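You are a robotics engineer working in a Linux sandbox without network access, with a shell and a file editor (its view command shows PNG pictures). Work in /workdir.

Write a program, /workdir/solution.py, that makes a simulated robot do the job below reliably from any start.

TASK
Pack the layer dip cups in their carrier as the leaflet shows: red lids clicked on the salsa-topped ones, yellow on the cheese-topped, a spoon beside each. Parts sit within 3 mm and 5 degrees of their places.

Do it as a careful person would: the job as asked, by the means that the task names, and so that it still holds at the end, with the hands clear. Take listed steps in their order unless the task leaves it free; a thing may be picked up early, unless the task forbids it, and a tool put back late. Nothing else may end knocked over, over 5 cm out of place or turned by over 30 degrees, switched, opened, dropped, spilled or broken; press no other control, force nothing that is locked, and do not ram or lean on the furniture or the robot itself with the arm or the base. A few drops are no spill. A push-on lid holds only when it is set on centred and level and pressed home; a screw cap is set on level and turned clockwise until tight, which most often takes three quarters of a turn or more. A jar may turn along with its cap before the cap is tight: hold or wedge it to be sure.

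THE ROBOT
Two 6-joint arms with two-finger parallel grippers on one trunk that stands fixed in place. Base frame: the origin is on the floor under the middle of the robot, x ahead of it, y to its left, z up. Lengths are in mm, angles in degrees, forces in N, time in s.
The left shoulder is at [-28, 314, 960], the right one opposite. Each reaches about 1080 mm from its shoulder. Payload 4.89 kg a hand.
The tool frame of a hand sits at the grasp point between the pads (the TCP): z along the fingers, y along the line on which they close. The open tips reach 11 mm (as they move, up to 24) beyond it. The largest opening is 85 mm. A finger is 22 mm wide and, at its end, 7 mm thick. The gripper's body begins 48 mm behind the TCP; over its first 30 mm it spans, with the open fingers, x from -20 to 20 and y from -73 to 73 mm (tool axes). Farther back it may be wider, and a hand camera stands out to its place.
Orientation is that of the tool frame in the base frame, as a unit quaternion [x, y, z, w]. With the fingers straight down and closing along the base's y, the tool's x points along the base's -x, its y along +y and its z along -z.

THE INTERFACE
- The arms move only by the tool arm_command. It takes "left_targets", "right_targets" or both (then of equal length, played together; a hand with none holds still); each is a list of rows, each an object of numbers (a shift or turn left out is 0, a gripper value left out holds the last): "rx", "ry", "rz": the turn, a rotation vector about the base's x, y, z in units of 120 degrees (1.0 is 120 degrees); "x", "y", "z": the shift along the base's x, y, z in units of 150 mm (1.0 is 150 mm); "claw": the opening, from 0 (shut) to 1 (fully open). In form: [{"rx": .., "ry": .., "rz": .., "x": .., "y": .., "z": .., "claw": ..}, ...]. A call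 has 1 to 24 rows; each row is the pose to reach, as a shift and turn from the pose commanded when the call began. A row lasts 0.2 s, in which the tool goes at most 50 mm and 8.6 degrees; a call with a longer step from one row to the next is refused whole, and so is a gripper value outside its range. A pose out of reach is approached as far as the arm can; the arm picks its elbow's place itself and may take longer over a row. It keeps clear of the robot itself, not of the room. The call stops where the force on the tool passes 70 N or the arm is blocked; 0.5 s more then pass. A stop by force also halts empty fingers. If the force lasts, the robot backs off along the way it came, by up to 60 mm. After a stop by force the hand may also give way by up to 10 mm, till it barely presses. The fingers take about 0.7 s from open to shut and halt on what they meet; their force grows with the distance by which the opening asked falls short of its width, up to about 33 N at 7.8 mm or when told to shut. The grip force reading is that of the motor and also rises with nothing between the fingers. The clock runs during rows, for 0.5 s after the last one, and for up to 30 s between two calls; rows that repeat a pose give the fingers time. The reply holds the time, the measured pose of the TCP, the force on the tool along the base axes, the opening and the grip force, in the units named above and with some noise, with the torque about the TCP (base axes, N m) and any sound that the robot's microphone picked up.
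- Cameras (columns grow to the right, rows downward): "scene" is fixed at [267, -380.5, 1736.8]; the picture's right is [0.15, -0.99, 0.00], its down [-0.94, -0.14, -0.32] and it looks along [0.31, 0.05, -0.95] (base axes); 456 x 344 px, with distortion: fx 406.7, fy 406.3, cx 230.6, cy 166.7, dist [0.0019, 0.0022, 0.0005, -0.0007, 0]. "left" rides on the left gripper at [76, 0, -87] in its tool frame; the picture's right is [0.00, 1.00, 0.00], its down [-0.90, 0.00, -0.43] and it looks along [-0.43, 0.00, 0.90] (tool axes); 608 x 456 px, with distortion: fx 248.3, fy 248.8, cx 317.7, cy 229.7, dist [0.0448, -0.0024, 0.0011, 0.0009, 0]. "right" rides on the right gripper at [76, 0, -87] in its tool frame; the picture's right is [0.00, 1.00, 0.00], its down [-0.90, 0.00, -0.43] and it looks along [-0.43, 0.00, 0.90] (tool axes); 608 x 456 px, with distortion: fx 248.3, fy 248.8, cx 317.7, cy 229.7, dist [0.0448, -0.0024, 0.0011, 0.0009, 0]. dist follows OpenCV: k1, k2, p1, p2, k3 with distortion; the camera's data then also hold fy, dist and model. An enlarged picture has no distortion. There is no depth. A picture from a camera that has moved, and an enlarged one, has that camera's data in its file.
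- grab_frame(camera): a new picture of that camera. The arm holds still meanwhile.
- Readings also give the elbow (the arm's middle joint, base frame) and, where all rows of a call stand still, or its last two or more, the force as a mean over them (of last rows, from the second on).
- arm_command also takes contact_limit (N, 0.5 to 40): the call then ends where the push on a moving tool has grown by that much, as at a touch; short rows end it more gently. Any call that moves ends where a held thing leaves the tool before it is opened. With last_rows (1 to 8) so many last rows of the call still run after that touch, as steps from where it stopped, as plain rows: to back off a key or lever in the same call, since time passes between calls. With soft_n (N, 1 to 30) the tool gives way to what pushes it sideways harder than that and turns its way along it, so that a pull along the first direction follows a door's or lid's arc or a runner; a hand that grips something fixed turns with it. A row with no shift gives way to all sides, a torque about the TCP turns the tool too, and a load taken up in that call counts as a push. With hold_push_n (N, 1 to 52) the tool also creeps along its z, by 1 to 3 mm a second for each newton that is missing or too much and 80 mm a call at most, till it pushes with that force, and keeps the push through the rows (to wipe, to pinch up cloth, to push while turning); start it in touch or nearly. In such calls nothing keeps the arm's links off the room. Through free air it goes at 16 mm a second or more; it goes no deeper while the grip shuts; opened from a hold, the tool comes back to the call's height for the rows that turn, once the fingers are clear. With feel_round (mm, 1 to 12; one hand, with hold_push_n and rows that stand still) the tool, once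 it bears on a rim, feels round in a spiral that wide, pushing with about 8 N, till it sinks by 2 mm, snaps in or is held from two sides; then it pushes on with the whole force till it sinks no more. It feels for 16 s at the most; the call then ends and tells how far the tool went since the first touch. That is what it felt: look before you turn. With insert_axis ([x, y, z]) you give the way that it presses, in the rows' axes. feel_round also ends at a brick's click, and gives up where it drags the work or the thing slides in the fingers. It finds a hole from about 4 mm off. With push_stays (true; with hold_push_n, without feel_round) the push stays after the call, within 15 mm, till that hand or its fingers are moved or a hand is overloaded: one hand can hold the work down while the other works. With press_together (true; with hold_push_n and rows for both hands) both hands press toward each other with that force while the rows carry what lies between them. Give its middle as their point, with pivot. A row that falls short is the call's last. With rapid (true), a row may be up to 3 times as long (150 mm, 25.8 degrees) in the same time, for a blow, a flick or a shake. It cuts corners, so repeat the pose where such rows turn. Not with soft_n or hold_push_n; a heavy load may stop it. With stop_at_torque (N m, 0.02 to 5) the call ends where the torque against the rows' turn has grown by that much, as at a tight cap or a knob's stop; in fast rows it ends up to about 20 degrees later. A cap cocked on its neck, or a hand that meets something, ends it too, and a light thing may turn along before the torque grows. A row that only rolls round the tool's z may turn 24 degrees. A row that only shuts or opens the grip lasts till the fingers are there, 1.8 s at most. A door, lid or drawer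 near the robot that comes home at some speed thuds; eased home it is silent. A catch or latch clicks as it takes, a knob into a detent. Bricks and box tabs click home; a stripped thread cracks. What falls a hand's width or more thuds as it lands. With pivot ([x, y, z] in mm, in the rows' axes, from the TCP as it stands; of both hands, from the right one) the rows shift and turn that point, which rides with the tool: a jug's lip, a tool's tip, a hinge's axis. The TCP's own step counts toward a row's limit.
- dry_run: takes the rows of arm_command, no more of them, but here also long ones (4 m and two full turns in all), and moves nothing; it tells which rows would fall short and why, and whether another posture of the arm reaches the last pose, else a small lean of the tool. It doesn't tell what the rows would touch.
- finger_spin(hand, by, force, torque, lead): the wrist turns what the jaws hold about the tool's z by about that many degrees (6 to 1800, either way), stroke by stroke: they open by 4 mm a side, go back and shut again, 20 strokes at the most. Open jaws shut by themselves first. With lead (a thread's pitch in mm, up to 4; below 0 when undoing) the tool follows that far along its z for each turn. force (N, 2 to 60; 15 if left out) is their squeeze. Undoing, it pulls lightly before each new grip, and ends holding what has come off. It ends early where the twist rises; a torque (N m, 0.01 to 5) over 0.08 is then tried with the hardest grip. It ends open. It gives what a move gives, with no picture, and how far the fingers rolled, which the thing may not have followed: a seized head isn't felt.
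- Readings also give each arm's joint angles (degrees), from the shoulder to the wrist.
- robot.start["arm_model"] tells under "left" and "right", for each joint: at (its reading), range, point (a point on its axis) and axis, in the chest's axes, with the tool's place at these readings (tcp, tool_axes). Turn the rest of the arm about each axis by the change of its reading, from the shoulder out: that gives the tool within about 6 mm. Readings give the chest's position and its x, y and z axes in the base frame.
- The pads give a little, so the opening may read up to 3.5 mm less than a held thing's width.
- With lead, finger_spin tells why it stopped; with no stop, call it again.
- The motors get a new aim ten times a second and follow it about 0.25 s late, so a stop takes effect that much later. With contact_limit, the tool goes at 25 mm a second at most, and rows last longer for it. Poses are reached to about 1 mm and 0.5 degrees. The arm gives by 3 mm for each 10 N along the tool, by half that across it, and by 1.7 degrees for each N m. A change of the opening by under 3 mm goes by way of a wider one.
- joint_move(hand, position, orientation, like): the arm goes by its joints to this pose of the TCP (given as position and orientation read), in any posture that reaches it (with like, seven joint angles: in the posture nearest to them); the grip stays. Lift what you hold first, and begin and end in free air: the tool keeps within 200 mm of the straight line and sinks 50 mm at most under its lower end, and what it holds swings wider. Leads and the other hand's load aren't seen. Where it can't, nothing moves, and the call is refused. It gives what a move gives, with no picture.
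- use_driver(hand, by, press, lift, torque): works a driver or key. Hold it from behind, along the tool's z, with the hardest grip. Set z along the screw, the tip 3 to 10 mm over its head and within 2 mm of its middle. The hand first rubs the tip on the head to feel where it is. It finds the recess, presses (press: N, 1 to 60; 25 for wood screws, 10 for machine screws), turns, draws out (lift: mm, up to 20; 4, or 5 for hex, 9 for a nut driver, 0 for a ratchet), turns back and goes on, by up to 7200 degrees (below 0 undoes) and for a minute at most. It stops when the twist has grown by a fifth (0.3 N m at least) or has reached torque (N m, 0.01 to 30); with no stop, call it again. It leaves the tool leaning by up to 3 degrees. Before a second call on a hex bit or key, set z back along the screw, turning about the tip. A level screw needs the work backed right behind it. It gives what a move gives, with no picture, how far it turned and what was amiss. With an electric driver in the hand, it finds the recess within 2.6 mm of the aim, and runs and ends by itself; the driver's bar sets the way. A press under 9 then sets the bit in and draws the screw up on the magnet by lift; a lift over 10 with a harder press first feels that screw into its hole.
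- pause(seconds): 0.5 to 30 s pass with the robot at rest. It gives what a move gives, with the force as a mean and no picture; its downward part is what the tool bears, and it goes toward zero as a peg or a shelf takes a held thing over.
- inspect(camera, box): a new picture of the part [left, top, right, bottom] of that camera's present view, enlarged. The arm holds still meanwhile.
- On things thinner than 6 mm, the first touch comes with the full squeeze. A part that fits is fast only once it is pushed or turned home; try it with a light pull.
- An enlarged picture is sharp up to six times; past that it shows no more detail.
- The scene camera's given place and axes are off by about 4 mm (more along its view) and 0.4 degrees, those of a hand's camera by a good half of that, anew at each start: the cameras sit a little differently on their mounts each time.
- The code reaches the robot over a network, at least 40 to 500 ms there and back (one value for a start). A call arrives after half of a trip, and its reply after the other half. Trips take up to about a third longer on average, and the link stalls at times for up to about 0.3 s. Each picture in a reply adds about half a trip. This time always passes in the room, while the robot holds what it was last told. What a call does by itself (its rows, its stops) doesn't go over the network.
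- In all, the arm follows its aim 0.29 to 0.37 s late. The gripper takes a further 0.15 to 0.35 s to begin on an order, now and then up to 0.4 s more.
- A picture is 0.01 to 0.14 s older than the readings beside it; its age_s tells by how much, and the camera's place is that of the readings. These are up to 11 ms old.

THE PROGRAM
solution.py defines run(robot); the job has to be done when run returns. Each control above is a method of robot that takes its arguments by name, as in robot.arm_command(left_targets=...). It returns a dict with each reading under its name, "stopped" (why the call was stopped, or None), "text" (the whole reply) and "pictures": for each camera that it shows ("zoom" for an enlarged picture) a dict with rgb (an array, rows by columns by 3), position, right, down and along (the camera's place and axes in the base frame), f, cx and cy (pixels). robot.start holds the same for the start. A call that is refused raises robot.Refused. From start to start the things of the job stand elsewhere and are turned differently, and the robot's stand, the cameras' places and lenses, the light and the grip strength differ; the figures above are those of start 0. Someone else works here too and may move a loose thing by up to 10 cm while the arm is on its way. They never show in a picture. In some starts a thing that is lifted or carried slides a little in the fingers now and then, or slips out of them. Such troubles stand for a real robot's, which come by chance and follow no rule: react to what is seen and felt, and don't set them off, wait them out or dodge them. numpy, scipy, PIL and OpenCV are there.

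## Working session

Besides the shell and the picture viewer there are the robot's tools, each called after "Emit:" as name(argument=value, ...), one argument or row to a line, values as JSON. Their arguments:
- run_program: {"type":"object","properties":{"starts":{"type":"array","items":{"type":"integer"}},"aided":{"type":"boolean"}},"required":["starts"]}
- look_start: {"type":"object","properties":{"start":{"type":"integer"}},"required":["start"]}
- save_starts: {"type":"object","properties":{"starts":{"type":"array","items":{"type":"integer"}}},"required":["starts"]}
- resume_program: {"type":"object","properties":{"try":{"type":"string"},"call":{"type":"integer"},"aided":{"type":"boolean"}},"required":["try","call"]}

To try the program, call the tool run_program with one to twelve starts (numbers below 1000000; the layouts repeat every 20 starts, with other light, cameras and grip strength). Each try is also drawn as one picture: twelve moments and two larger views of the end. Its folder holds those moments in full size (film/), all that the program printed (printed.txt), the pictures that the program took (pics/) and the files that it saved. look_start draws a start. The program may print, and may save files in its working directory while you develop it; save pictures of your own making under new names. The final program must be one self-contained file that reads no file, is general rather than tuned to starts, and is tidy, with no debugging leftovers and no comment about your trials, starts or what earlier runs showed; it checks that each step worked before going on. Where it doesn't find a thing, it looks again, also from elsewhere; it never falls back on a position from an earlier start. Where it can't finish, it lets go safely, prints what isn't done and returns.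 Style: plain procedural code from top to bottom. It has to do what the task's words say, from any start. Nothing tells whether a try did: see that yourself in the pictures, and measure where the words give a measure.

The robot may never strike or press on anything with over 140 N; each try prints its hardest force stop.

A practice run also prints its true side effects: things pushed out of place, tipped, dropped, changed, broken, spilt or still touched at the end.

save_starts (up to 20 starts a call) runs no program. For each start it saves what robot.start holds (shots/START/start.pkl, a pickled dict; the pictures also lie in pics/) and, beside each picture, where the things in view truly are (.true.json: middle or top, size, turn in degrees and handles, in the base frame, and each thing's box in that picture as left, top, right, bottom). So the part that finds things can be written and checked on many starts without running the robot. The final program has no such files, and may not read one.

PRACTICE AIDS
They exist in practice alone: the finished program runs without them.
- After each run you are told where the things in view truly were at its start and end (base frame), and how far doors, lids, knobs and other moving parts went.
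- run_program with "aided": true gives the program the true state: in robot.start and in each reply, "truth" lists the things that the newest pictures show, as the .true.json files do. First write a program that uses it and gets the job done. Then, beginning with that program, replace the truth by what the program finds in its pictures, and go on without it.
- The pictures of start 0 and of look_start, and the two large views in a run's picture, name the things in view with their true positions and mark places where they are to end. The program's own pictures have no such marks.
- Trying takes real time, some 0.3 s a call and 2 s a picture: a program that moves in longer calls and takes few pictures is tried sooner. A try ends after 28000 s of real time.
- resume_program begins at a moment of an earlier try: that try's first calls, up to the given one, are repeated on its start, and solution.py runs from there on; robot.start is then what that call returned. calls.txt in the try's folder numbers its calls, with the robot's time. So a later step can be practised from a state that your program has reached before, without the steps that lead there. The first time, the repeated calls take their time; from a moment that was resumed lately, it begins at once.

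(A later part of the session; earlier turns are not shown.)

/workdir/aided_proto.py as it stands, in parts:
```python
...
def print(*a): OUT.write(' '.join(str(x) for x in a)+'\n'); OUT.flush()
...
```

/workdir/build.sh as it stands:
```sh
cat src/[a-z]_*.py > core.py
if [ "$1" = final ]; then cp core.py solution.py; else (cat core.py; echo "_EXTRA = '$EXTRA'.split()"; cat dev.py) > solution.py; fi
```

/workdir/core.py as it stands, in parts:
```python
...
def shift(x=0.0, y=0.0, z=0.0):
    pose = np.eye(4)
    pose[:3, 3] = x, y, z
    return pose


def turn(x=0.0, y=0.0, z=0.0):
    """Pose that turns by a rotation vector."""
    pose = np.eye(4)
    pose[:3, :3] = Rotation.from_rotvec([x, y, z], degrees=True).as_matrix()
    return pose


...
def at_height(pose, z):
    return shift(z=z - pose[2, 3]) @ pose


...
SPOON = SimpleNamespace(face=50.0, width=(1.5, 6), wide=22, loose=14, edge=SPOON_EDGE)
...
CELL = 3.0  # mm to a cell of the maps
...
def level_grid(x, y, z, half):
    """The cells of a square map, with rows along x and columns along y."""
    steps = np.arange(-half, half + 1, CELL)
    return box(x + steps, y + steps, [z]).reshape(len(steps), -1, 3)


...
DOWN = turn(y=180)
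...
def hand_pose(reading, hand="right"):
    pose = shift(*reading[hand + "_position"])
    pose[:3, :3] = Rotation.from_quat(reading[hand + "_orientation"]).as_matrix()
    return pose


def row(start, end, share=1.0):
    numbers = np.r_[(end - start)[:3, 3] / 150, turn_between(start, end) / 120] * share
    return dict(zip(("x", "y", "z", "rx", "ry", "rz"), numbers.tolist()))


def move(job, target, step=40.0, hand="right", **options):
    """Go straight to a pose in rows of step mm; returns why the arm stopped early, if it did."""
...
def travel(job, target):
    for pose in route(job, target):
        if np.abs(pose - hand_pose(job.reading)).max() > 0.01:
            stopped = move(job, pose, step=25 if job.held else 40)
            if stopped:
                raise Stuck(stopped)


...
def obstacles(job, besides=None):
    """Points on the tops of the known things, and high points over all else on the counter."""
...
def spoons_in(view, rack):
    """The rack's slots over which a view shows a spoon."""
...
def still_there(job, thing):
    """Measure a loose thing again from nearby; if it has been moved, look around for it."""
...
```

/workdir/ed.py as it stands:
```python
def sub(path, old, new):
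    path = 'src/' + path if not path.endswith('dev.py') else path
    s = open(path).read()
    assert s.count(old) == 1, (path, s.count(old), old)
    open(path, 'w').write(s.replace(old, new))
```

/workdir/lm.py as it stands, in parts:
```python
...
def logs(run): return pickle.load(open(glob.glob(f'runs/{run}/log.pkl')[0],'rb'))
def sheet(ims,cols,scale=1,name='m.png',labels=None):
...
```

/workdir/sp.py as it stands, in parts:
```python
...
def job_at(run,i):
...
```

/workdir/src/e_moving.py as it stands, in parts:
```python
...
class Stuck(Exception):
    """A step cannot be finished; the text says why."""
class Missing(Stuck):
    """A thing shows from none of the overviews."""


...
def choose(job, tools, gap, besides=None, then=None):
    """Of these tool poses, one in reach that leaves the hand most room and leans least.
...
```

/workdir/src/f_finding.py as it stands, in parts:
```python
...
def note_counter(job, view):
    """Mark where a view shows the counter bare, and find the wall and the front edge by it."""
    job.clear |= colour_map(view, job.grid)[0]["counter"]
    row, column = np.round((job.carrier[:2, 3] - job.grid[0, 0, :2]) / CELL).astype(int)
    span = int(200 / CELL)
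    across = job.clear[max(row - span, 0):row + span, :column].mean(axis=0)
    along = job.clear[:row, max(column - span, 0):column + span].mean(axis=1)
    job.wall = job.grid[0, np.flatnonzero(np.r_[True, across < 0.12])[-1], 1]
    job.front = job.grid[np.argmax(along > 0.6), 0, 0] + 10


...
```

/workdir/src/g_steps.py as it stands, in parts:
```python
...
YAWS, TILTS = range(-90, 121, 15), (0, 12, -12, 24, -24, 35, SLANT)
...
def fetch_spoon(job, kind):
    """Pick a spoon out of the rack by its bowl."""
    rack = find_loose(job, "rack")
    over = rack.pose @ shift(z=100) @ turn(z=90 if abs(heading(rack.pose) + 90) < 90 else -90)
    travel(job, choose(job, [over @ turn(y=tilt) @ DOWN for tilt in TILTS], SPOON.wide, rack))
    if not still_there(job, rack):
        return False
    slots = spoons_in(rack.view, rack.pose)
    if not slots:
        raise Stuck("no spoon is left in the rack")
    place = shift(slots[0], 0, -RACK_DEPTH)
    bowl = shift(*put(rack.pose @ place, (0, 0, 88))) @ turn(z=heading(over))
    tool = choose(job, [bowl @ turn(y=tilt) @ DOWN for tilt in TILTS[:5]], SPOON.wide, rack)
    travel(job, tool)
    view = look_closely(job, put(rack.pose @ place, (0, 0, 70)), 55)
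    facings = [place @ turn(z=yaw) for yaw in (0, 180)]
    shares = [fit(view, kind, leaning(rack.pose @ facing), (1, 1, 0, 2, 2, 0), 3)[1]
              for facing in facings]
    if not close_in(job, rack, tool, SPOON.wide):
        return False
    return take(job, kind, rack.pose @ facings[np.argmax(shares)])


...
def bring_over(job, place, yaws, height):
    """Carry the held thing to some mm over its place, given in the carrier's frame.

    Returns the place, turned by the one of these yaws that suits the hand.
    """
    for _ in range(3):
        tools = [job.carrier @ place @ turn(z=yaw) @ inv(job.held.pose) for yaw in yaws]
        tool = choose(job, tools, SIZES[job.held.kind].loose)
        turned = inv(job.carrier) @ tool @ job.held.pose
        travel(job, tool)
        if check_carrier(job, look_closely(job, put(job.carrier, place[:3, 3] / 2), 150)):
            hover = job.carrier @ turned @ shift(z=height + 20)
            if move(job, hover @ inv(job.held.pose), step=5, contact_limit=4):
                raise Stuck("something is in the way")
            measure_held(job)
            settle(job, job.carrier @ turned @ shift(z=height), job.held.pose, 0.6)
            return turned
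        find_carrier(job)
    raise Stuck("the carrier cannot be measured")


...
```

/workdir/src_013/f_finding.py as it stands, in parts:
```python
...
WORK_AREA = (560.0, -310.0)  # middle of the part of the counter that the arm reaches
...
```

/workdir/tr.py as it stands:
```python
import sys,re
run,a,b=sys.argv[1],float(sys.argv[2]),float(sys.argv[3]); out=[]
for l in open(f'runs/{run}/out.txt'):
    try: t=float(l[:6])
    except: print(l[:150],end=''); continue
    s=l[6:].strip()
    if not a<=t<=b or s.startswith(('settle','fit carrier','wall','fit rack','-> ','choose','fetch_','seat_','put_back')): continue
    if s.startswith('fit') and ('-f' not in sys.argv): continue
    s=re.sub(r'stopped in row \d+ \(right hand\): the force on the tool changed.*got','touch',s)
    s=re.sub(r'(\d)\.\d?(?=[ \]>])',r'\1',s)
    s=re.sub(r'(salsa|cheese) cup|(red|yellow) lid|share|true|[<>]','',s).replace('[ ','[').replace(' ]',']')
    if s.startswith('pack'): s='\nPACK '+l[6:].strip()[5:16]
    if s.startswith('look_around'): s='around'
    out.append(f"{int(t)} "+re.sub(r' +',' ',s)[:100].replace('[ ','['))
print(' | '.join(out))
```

View /workdir/m.png

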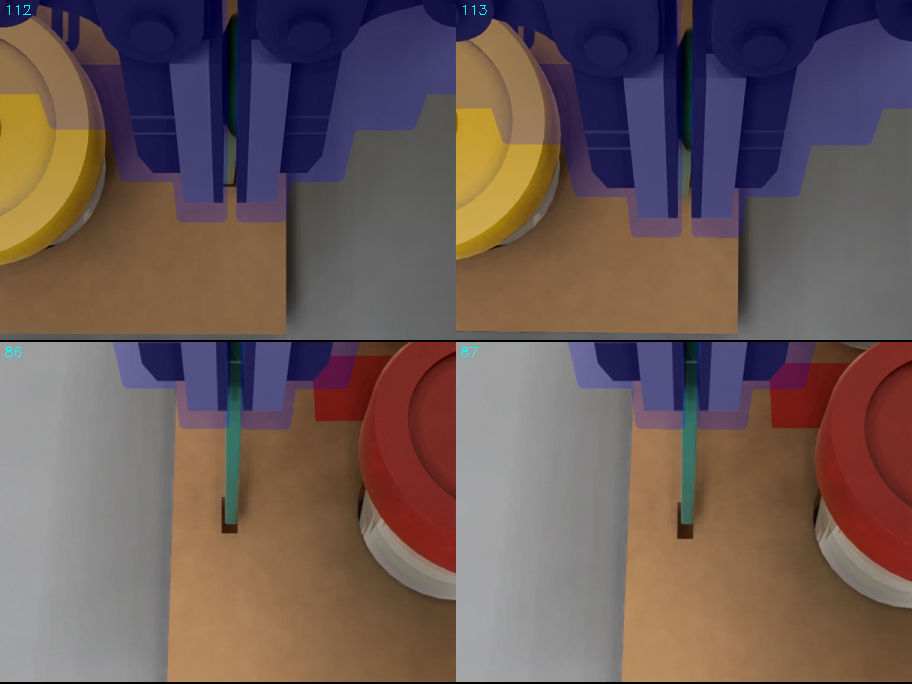

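```bash
cd /workdir && (cat core.py; cat <<'EOF'

def run(robot):
    out = open('out.txt', 'w')
    r = robot.start
    job = SimpleNamespace(robot=robot, reading=r, held=None, counter=740.)
    left = hand_pose(job.reading, "left")
    for pose in (at_height(left, 1130), shift(400, 330, 1130) @ DOWN): move(job, pose, hand="left")
    travel(job, shift(450, -250, 950) @ DOWN)
    for x, y in ((281, -143), (259, -255)):
        for h in (-11, 169, -191):
            for tilt in ((0, 6, 12, 18) if h == -11 else (0, -12, -24)):
                t = shift(x, y, 832) @ turn(z=h) @ turn(y=tilt) @ DOWN
                s = hand_pose(job.reading)
                rows = [row(s, at_height(t, z)) for z in (950, 900, 832)]
                if h != -11:
                    rows = [row(s, shift(450, -250, 950) @ turn(z=h / 2) @ DOWN)] + rows
                txt = robot.dry_run(right_targets=rows)['text']
                out.write(f'{x} {y} h{h} t{tilt}: {txt[:330]}\n')
    out.close()
EOF
) > solution.py
```

```text
(no output)
```

Emit:
run_program(
  starts=[39],
  aided=true,
)

```text
start 39: the program ran to its end; ended at 16 s after 23 calls; force stops 0; side effects: none; picture: runs/020_start39/film.png
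truly, at the start (base frame, mm): cup carrier middle [462.0, -249.0, 756.0], turned -104.0 degrees; hot dip cup middle [574.0, -50.0, 774.0], turned -87.0 degrees; tasting spoon middle [281.0, -143.0, 793.0], turned -101.0 degrees; hot dip cup middle [280.0, -9.0, 774.0], turned -32.0 degrees; tasting spoon middle [274.0, -181.0, 793.0], turned -101.0 degrees; mild dip cup middle [470.0, -53.0, 774.0], turned 41.0 degrees; tasting spoon middle [266.0, -218.0, 793.0], turned -101.0 degrees; mild dip cup middle [369.0, -35.0, 774.0], turned 68.0 degrees; tasting spoon middle [259.0, -255.0, 793.0], turned -101.0 degrees; red cup lid middle [466.0, -427.0, 747.0], turned 87.0 degrees; red cup lid middle [354.0, -449.0, 747.0], turned -111.0 degrees; yellow cup lid middle [229.0, -364.0, 747.0], turned 10.0 degrees; yellow cup lid middle [490.0, -505.0, 747.0], turned 174.0 degrees; auger middle [465.0, 45.0, 839.0], turned -90.0 degrees; fountain tower middle [560.0, 90.0, 824.0], turned -90.0 degrees; auger rest middle [465.0, 45.0, 754.0], turned -90.0 degrees
truly, at the end (base frame, mm): cup carrier middle [462.0, -249.0, 756.0], turned -104.0 degrees; hot dip cup middle [574.0, -50.0, 774.0], turned -87.0 degrees; tasting spoon middle [281.0, -143.0, 793.0], turned -101.0 degrees; hot dip cup middle [280.0, -9.0, 774.0], turned -32.0 degrees; tasting spoon middle [274.0, -181.0, 793.0], turned -101.0 degrees; mild dip cup middle [470.0, -53.0, 774.0], turned 41.0 degrees; tasting spoon middle [266.0, -218.0, 793.0], turned -101.0 degrees; mild dip cup middle [369.0, -35.0, 774.0], turned 68.0 degrees; tasting spoon middle [259.0, -255.0, 793.0], turned -101.0 degrees; red cup lid middle [466.0, -427.0, 747.0], turned 87.0 degrees; red cup lid middle [354.0, -449.0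, 747.0], turned -111.0 degrees; yellow cup lid middle [229.0, -364.0, 747.0], turned 10.0 degrees; yellow cup lid middle [490.0, -505.0, 747.0], turned 174.0 degrees; spoon rest middle [270.0, -197.0, 752.0], turned -101.0 degrees; dip pack leaflet middle [738.0, -329.0, 873.0], turned -83.0 degrees; auger middle [465.0, 45.0, 839.0], turned -90.0 degrees
```

```bash
cd /workdir && sh build.sh && cut -c1-260 runs/020_start39/out.txt
```

```text
281 -143 h-11 t0: every row is in reach
281 -143 h-11 t6: every row is in reach
281 -143 h-11 t12: every row is in reach
281 -143 h-11 t18: every row is in reach
281 -143 h169 t0: every row is in reach
281 -143 h169 t-12: every row is in reach
281 -143 h169 t-24: every row is in reach
281 -143 h-191 t0: every row is in reach
281 -143 h-191 t-12: every row is in reach
281 -143 h-191 t-24: every row is in reach
259 -255 h-11 t0: every row is in reach
259 -255 h-11 t6: every row is in reach
259 -255 h-11 t12: every row is in reach
259 -255 h-11 t18: every row is in reach
259 -255 h169 t0: every row is in reach
259 -255 h169 t-12: every row is in reach
259 -255 h169 t-24: every row is in reach
259 -255 h-191 t0: every row is in reach
259 -255 h-191 t-12: every row is in reach
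259 -255 h-191 t-24: every row is in reach
```

```bash
cd /workdir && cat sp.py | head -30; grep -h "wall" runs/019_start39/out.txt | head -8; grep "choose\|close_in" runs/019_start39/out.txt | grep close_in | cut -c1-100
```

```text
from bench import *
import re
def job_at(run,i):
    L,m=logs(run); e=L[i]; j=job_of(e,m)
    w=[l for l in open(f'runs/{run}/out.txt') if ' front ' in l][-1].split(); j.wall=float(w[2]); j.front=float(w[4]); j.bumps=[]
    j.shoulder=np.array([-28,-314,960.]); 
    T={}
    for x in L[:i+1]:
        for t in x['truth']:
            if t['name']=='spoon rest': j.loose=[l for l in j.loose if l.kind!='rack']+[SimpleNamespace(kind='rack',pose=shift(*t['centre'])@shift(z=12)@turn(z=t['yaw']),fallen=False)]
    return j,e
if __name__=='__main__':
  ims=[]
  for run,i in (('017_start5',16),('017_start1',16),('017_start0',16),('017_start6',16)):
    j,e=job_at(run,i); j.loose=[l for l in j.loose if l.kind=='rack']
    img=np.zeros(j.clear.shape+(3,),np.uint8); img[j.clear]=90
    for p in obstacles(j):
        r,c=np.round((p[:2]-j.grid[0,0,:2])/CELL).astype(int)
        if 0<=r<img.shape[0] and 0<=c<img.shape[1]: img[r,c]=(255,60,60) if p[2]>900 else (60,255,60)
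    for p in free_spots(j):
        r,c=np.round((p[:2]-j.grid[0,0,:2])/CELL).astype(int); cv2.circle(img,(int(c),int(r)),3,(255,255,0),-1)
    ims.append(cv2.resize(img,None,fx=2,fy=2,interpolation=0)[:,:]); print(run,j.wall,j.front,free_spots(j)[:,:2].tolist())
  sheet(ims,2,1.0)
   7.6   wall -592.0 front 231.0
  13.1     wall -592.0 front 231.0
  16.8     wall -592.0 front 231.0
  21.8     wall -592.0 front 90.0
  28.6     wall -592.0 front 90.0
  32.8     wall -592.0 front 90.0
  38.3     wall -592.0 front 90.0
  38.3     close_in salsa cup <[280.7  -9.1 799.2] h120 l24.0> 70
 105.1     close_in salsa cup <[575.1 -49.6 799.2] h60 l0.0> 70
 128.8     close_in salsa cup <[647.7 -73.2 799.2] h-90 l12.0> 70
 189.4     close_in cheese cup <[469.8 -52.2 799.2] h60 l0.0> 70
 240.9     close_in cheese cup <[369.4 -35.1 799.2] h60 l0.0> 70
 293.1     close_in red lid <[ 468.5 -424.7  764.1] h60 l12.0> 74
 348.8     close_in red lid <[ 356.9 -447.1  764.1] h60 l12.0> 74
 405.6     close_in yellow lid <[ 238.4 -364.   764.2] h-0 l45.0> 74
 463.0     close_in yellow lid <[ 494.7 -499.2  764.9] h60 l35.0> 74
 527.8     close_in rack <[ 281.6 -141.1  832.2] h-11 l24.0> 22
 590.6     close_in rack <[ 275.  -177.3  832.2] h-11 l24.0> 22
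 649.9     close_in rack <[ 268.2 -214.4  832.2] h-11 l24.0> 22
 761.8     close_in rack <[ 260.  -255.3  832.2] h-11 l24.0> 22
```

```bash
cd /workdir && cat > sp3.py <<'EOF'
from sp import *
ims=[]
for run,i in (('019_start39',16),('019_start33',16)):
    j,e=job_at(run,i); j.loose=[l for l in j.loose if l.kind=='rack']
    img=np.zeros(j.clear.shape+(3,),np.uint8); img[j.clear]=90
    for p in obstacles(j):
        r,c=np.round((p[:2]-j.grid[0,0,:2])/CELL).astype(int)
        if 0<=r<img.shape[0] and 0<=c<img.shape[1]: img[r,c]=(255,60,60) if p[2]>900 else (60,255,60)
    ims.append(cv2.resize(img,(608,456),interpolation=cv2.INTER_AREA)); print(run,j.wall,j.front)
L,m=logs('019_start39')
for i in (0,6,8):
    ims.append(cv2.resize(L[i]['pic']['rgb'],(608,456)))
sheet(ims,3,.8)
EOF
OMP_NUM_THREADS=1 python sp3.py; for d in runs/019_*; do grep " front " $d/out.txt | awk '{printf "%s ", $5}'; echo $d; done
```

```text
019_start39 -592.0 90.0
019_start33 -592.0 324.0
375.0 375.0 375.0 375.0 375.0 375.0 372.0 runs/019_start32
327.0 327.0 327.0 327.0 327.0 327.0 324.0 runs/019_start33
468.0 468.0 468.0 468.0 468.0 468.0 468.0 runs/019_start34
471.0 471.0 471.0 471.0 471.0 471.0 471.0 runs/019_start35
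471.0 471.0 471.0 471.0 471.0 471.0 471.0 runs/019_start36
474.0 474.0 474.0 474.0 474.0 474.0 471.0 runs/019_start37
420.0 420.0 420.0 420.0 420.0 420.0 420.0 runs/019_start38
231.0 231.0 231.0 90.0 90.0 90.0 90.0 runs/019_start39
423.0 423.0 423.0 423.0 423.0 423.0 423.0 runs/019_start40
468.0 468.0 468.0 468.0 468.0 468.0 468.0 runs/019_start41
471.0 471.0 471.0 471.0 471.0 471.0 471.0 runs/019_start42
423.0 423.0 423.0 423.0 423.0 423.0 423.0 runs/019_start43
```

View /workdir/m.png

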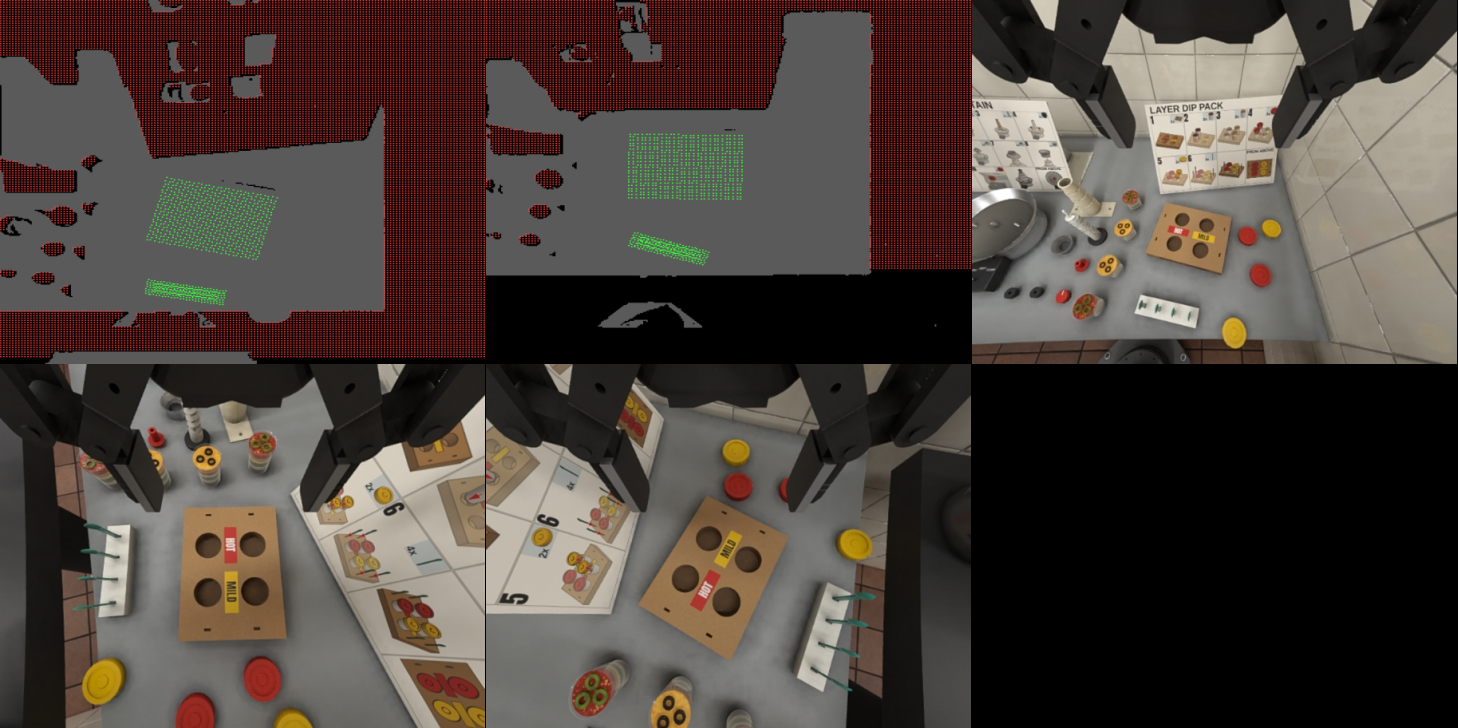

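```bash
cd /workdir && python - <<'EOF'
from ed import sub
sub('f_finding.py', '''    job.front = job.grid[np.argmax(along > 0.6), 0, 0] + 10
''', '''    beyond = np.flatnonzero(np.r_[True, along[:-1] < 0.15])[-1]
    job.front = job.grid[beyond + np.argmax(along[beyond:] > 0.6), 0, 0] + 10
''')
sub('g_steps.py', 'for tilt in TILTS[:5]], SPOON.wide, rack)', 'for tilt in TILTS[:3]], SPOON.wide, rack)')
sub('g_steps.py', 'shift(z=height + 20)', 'shift(z=height + 30)')
EOF
sh build.sh; cat > fr.py <<'EOF'
from u1 import *
import glob,os
for d in sorted(glob.glob('runs/019_*')+glob.glob('runs/014_*')):
    run=os.path.basename(d); L,m=logs(run)
    if m is None: continue
    car=L[14]['carrier']; grid=level_grid(*WORK_AREA,740,480)
    row,col=np.round((car[:2,3]-grid[0,0,:2])/CELL).astype(int); span=66
    along=m[:row,max(col-span,0):col+span].mean(axis=1)
    b=np.flatnonzero(np.r_[True,along[:-1]<.15])[-1]; f=b+np.argmax(along[b:]>.6)
    print(run[9:],int(grid[np.argmax(along>.6),0,0]+10),int(grid[f,0,0]+10),round(along[f:].min(),2),end=' | ')
EOF
OMP_NUM_THREADS=1 python fr.py; echo; python tr.py 019_start41 400 440 -f | cut -c1-1500;  grep -h "lower" runs/019_*/out.txt | awk '{printf "%d ", $3}'
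```

```text
20 423 423 1.0 | 21 471 471 0.98 | 22 471 471 0.74 | 23 423 423 1.0 | 24 369 369 0.91 | 25 324 324 0.98 | 26 321 321 0.98 | 27 324 324 0.91 | 28 372 372 0.98 | 29 375 375 1.0 | 30 321 321 1.0 | 31 423 423 1.0 | 32 372 372 0.83 | 33 324 324 0.93 | 34 468 468 0.78 | 35 471 471 0.86 | 36 471 471 1.0 | 37 471 471 0.7 | 38 420 420 0.71 | 39 90 228 0.98 | 40 423 423 1.0 | 41 468 468 0.96 | 42 471 471 1.0 | 43 423 423 0.94 | 
403 fit [853 -545 740] h120 l0 0.93 err [-0 0 0] tilt 0 pic68 | 404 take [853 -545 740] h120 l0 | 418 fit [717 -340 836] h135 l1 0.90 err [-0 0 -0] tilt 0 pic70 | 418 held [-7 0 25] [0 -33 0] gap 57 err [-0 0 -0] tilt 0 pic70 | 422 NOTE touch [-0.2, -0.8, 1] | 426 lower 6.09 | 426 feel_in 20 | 426 NOTE the right tool went since the first touch: [-1.2, -2.1, -7] [-1.0, 0.7, 4] | 426 NOTE heard: snap [-1.0, 0.7, 4] | 426 NOTE stopped in row 2 (right hand): it sank and bears again, or is held from two sides; the commande | 438 check_packed [40 -37 32] h-0 l0
0 0 0 0 0 0 0 0 27 27 28 0 26 28 0 0 26 0 0 0 0 0 0 0 0 0 26 15 0 28 2 10 0 0 0 0 0 0 0 0 0 0 27 29 6 27 28 0 0 0 0 0 0 0 0 0 0 26 28 28 0 0 27 13 0 0 0 0 0 0 0 0 0 26 0 0 0 0 0 0 0 0 0 0 0 0 0 0 27 28 27 0 0 0 0 0 0 0 0 0 0 0 0 0 0 0 0 0 0 0 0 0 0 0 54 27 28 28 -3 27 28 27 0 0 0 0 0 0 0 0 0 0 27 28 27 0 27 1 0 0 0 0 0 0 0 0 6 27 0 0 16 27 27 28 0 0 0 0 0 0 0 0 0 26 0 0 -1 26 28 3 0 0 0 0 0 0 0 0 27 28 1 27 27 28 1 27 0 27 0 
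```

```bash
cd /workdir && python - <<'EOF'
from ed import sub
sub('g_steps.py', '''    travel(job, choose(job, [over @ turn(y=tilt) @ DOWN for tilt in TILTS], SPOON.wide, rack))
    if not still_there(job, rack):
        return False
    slots = spoons_in(rack.view, rack.pose)
    if not slots:
        raise Stuck("no spoon is left in the rack")
''', '''    for tilts in (TILTS, TILTS[3:]):
        travel(job, choose(job, [over @ turn(y=tilt) @ DOWN for tilt in tilts], SPOON.wide, rack))
        if not still_there(job, rack):
            return False
        slots = spoons_in(rack.view, rack.pose)
        if slots:
            break
    else:
        raise Missing("no spoon is left in the rack")
''')
sub('e_moving.py', '''"""A thing shows from none of the overviews."""''', '''"""A thing shows from none of the places that it was looked for from."""''')
EOF
EXTRA="drop nospoon" sh build.sh && python -c "import solution"
```

```text
(no output)
```

Emit:
run_program(
  starts=[0,5,6,19],
  aided=true,
)

```text
start 0: the program ran to its end; ended at 934 s after 480 calls; force stops 0; side effects: dip cup1 on the floor; picture: runs/021_start0/film.png
truly, at the start (base frame, mm): cup carrier middle [685.0, -335.0, 756.0], turned -90.0 degrees; hot dip cup middle [754.0, -132.0, 774.0], turned -108.0 degrees; tasting spoon middle [487.0, -273.0, 793.0], turned -58.0 degrees; hot dip cup middle [485.0, -163.0, 774.0], turned -76.0 degrees; tasting spoon middle [507.0, -305.0, 793.0], turned -58.0 degrees; mild dip cup middle [665.0, -164.0, 774.0], turned 21.0 degrees; tasting spoon middle [527.0, -338.0, 793.0], turned -58.0 degrees; mild dip cup middle [574.0, -142.0, 774.0], turned 40.0 degrees; tasting spoon middle [547.0, -370.0, 793.0], turned -58.0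 degrees; red cup lid middle [657.0, -536.0, 747.0], turned -175.0 degrees; red cup lid middle [541.0, -474.0, 747.0], turned -57.0 degrees; yellow cup lid middle [514.0, -575.0, 747.0], turned 103.0 degrees; yellow cup lid middle [760.0, -586.0, 747.0], turned -114.0 degrees; auger middle [665.0, -55.0, 839.0], turned -90.0 degrees; heat knob middle [505.0, -20.0, 749.0], turned -90.0 degrees; auger bearing middle [580.0, -40.0, 757.0], turned -90.0 degrees
truly, at the end (base frame, mm): cup carrier middle [685.0, -335.0, 756.0], turned -90.0 degrees; hot dip cup middle [724.0, -295.0, 778.0], turned -123.0 degrees; tasting spoon middle [487.0, -273.0, 793.0], turned -58.0 degrees; hot dip cup middle [422.0, -182.0, 34.0], turned -135.0 degrees; tasting spoon middle [507.0, -305.0, 793.0], turned -58.0 degrees; mild dip cup middle [723.0, -375.0, 778.0], turned -12.0 degrees; tasting spoon middle [527.0, -338.0, 793.0], turned -58.0 degrees; mild dip cup middle [645.0, -376.0, 778.0], turned -4.0 degrees; tasting spoon middle [547.0, -370.0, 793.0], turned -58.0 degrees; red cup lid middle [657.0, -536.0, 747.0], turned -175.0 degrees; red cup lid middle [724.0, -295.0, 811.0], turned -76.0 degrees; yellow cup lid middle [645.0, -376.0, 811.0], turned 76.0 degrees; yellow cup lid middle [723.0, -375.0, 811.0], turned -145.0 degrees; small fountain tier middle [501.0, 305.0, 755.0], turned -90.0 degrees; medium fountain tier middle [570.0, 417.0, 756.0], turned -90.0 degrees; auger middle [665.0, -55.0, 839.0], turned -90.0 degrees
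Not done: a salsa cup is not in its place, as no salsa cup is to be seen.
Not done: a lid has no cup to go on.
CHECK BAD worst 78.0 tilt 0 [('hot dip cup', [422.0, -182.0, 34.0], 180), ('hot dip cup', -40.0, -39.0), ('red cup lid', -40.0, -39.0)]

start 5: the program ran to its end; ended at 2397 s after 4160 calls; force stops 0; side effects: none; picture: runs/021_start5/film.png
truly, at the start (base frame, mm): cup carrier middle [585.0, -235.0, 756.0], turned -90.0 degrees; hot dip cup middle [655.0, -33.0, 774.0], turned -78.0 degrees; tasting spoon middle [406.0, -163.0, 793.0], turned -97.0 degrees; hot dip cup middle [388.0, -6.0, 774.0], turned 37.0 degrees; tasting spoon middle [402.0, -201.0, 793.0], turned -97.0 degrees; mild dip cup middle [573.0, -52.0, 774.0], turned -18.0 degrees; tasting spoon middle [397.0, -238.0, 793.0], turned -97.0 degrees; mild dip cup middle [480.0, -61.0, 774.0], turned 60.0 degrees; tasting spoon middle [393.0, -276.0, 793.0], turned -97.0 degrees; red cup lid middle [564.0, -455.0, 747.0], turned -97.0 degrees; red cup lid middle [471.0, -489.0, 747.0], turned -6.0 degrees; yellow cup lid middle [382.0, -449.0, 747.0], turned -109.0 degrees; yellow cup lid middle [660.0, -428.0, 747.0], turned -102.0 degrees; auger middle [565.0, 45.0, 839.0], turned -90.0 degrees; auger bearing middle [480.0, 60.0, 757.0], turned -90.0 degrees; auger rest middle [565.0, 45.0, 754.0], turned -90.0 degrees
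truly, at the end (base frame, mm): cup carrier middle [585.0, -235.0, 756.0], turned -90.0 degrees; hot dip cup middle [624.0, -194.0, 778.0], turned -139.0 degrees; tasting spoon middle [396.0, -170.0, 793.0], turned -95.0 degrees; hot dip cup middle [476.0, -152.0, 763.0], turned -6.0 degrees; tasting spoon middle [396.0, -202.0, 793.0], turned -95.0 degrees; mild dip cup middle [625.0, -275.0, 778.0], turned -18.0 degrees; tasting spoon middle [393.0, -245.0, 793.0], turned -95.0 degrees; mild dip cup middle [546.0, -275.0, 778.0], turned 121.0 degrees; tasting spoon middle [389.0, -283.0, 793.0], turned -95.0 degrees; red cup lid middle [624.0, -194.0, 811.0], turned -124.0 degrees; red cup lid middle [471.0, -489.0, 747.0], turned -6.0 degrees; yellow cup lid middle [625.0, -275.0, 811.0], turned -125.0 degrees; yellow cup lid middle [395.0, -30.0, 747.0], turned -131.0 degrees; small fountain tier middle [401.0, 405.0, 755.0], turned -90.0 degrees; fountain base middle [552.0, 295.0, 789.0], turned -90.0 degrees; thumb nut middle [415.0, 210.0, 751.0], turned -90.0 degrees
Not done: a salsa cup is not in its place, as it could not be picked up.
Not done: a lid has no cup to go on.
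Not done: a yellow lid is not in its place, as it is out of reach.
CHECK BAD worst 79.0 tilt 0 [('hot dip cup', [476.0, -152.0, 763.0], 86), ('yellow cup lid', [395.0, -30.0, 747.0], 180), ('hot dip cup', -40.0, -39.0), ('red cup lid', -40.0, -39.0), ('yellow cup lid', 40.0, -39.0)]

start 6: the program ran to its end; ended at 874 s after 490 calls; force stops 0; side effects: none; picture: runs/021_start6/film.png
truly, at the start (base frame, mm): cup carrier middle [608.0, -296.0, 756.0], turned -89.0 degrees; hot dip cup middle [658.0, -114.0, 774.0], turned -105.0 degrees; tasting spoon middle [450.0, -202.0, 793.0], turned -83.0 degrees; hot dip cup middle [365.0, -49.0, 774.0], turned -144.0 degrees; tasting spoon middle [454.0, -239.0, 793.0], turned -83.0 degrees; mild dip cup middle [578.0, -123.0, 774.0], turned 16.0 degrees; tasting spoon middle [459.0, -277.0, 793.0], turned -83.0 degrees; mild dip cup middle [456.0, -84.0, 774.0], turned 54.0 degrees; tasting spoon middle [464.0, -315.0, 793.0], turned -83.0 degrees; red cup lid middle [550.0, -549.0, 747.0], turned 112.0 degrees; red cup lid middle [421.0, -399.0, 747.0], turned 80.0 degrees; yellow cup lid middle [391.0, -557.0, 747.0], turned -131.0 degrees; yellow cup lid middle [654.0, -484.0, 747.0], turned -89.0 degrees; auger middle [565.0, -5.0, 839.0], turned -90.0 degrees; auger bearing middle [480.0, 10.0, 757.0], turned -90.0 degrees; heat knob middle [405.0, 30.0, 749.0], turned -90.0 degrees
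truly, at the end (base frame, mm): cup carrier middle [608.0, -296.0, 756.0], turned -89.0 degrees; hot dip cup middle [570.0, -257.0, 778.0], turned -5.0 degrees; tasting spoon middle [450.0, -202.0, 793.0], turned -83.0 degrees; hot dip cup middle [648.0, -256.0, 778.0], turned -144.0 degrees; tasting spoon middle [454.0, -239.0, 793.0], turned -83.0 degrees; mild dip cup middle [648.0, -336.0, 778.0], turned 34.0 degrees; tasting spoon middle [459.0, -277.0, 793.0], turned -83.0 degrees; mild dip cup middle [570.0, -338.0, 778.0], turned 137.0 degrees; tasting spoon middle [464.0, -315.0, 793.0], turned -83.0 degrees; red cup lid middle [570.0, -257.0, 811.0], turned 54.0 degrees; red cup lid middle [648.0, -256.0, 811.0], turned 101.0 degrees; yellow cup lid middle [570.0, -338.0, 811.0], turned -155.0 degrees; yellow cup lid middle [648.0, -336.0, 811.0], turned -106.0 degrees; small fountain tier middle [401.0, 355.0, 755.0], turned -90.0 degrees; fountain base middle [553.0, 245.0, 789.0], turned -90.0 degrees; medium fountain tier middle [470.0, 467.0, 756.0], turned -90.0 degrees
CHECK ok worst 1.8 tilt 0 []

start 19: the program ran to its end; ended at 1928 s after 1004 calls; force stops 0; side effects: dip lid2 on the floor; picture: runs/021_start19/film.png
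truly, at the start (base frame, mm): cup carrier middle [462.0, -249.0, 756.0], turned -104.0 degrees; hot dip cup middle [574.0, -50.0, 774.0], turned -87.0 degrees; tasting spoon middle [281.0, -143.0, 793.0], turned -101.0 degrees; hot dip cup middle [280.0, -9.0, 774.0], turned -32.0 degrees; tasting spoon middle [274.0, -181.0, 793.0], turned -101.0 degrees; mild dip cup middle [470.0, -53.0, 774.0], turned 41.0 degrees; tasting spoon middle [266.0, -218.0, 793.0], turned -101.0 degrees; mild dip cup middle [369.0, -35.0, 774.0], turned 68.0 degrees; tasting spoon middle [259.0, -255.0, 793.0], turned -101.0 degrees; red cup lid middle [466.0, -427.0, 747.0], turned 87.0 degrees; red cup lid middle [354.0, -449.0, 747.0], turned -111.0 degrees; yellow cup lid middle [229.0, -364.0, 747.0], turned 10.0 degrees; yellow cup lid middle [490.0, -505.0, 747.0], turned 174.0 degrees; auger middle [465.0, 45.0, 839.0], turned -90.0 degrees; fountain tower middle [560.0, 90.0, 824.0], turned -90.0 degrees; auger rest middle [465.0, 45.0, 754.0], turned -90.0 degrees
truly, at the end (base frame, mm): cup carrier middle [462.0, -250.0, 756.0], turned -104.0 degrees; hot dip cup middle [509.0, -221.0, 778.0], turned -115.0 degrees; tasting spoon middle [281.0, -143.0, 793.0], turned -101.0 degrees; hot dip cup middle [433.0, -202.0, 778.0], turned -106.0 degrees; tasting spoon middle [274.0, -181.0, 793.0], turned -101.0 degrees; mild dip cup middle [414.0, -279.0, 778.0], turned -4.0 degrees; tasting spoon middle [266.0, -218.0, 793.0], turned -101.0 degrees; mild dip cup middle [490.0, -298.0, 778.0], turned 39.0 degrees; tasting spoon middle [259.0, -255.0, 793.0], turned -101.0 degrees; red cup lid middle [509.0, -221.0, 811.0], turned 62.0 degrees; red cup lid middle [433.0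, -202.0, 811.0], turned -117.0 degrees; yellow cup lid middle [490.0, -298.0, 811.0], turned 115.0 degrees; fountain base middle [453.0, 295.0, 789.0], turned -90.0 degrees; small fountain tier middle [301.0, 405.0, 755.0], turned -90.0 degrees; thumb nut middle [315.0, 210.0, 751.0], turned -90.0 degrees; auger middle [465.0, 45.0, 839.0], turned -90.0 degrees
Not done: a yellow lid is not in its place, as no yellow lid is to be seen.
CHECK BAD worst 77.8 tilt 0 [('yellow cup lid', [-359.0, -372.0, 7.0], 180), ('yellow cup lid', 40.0, -39.0)]
```

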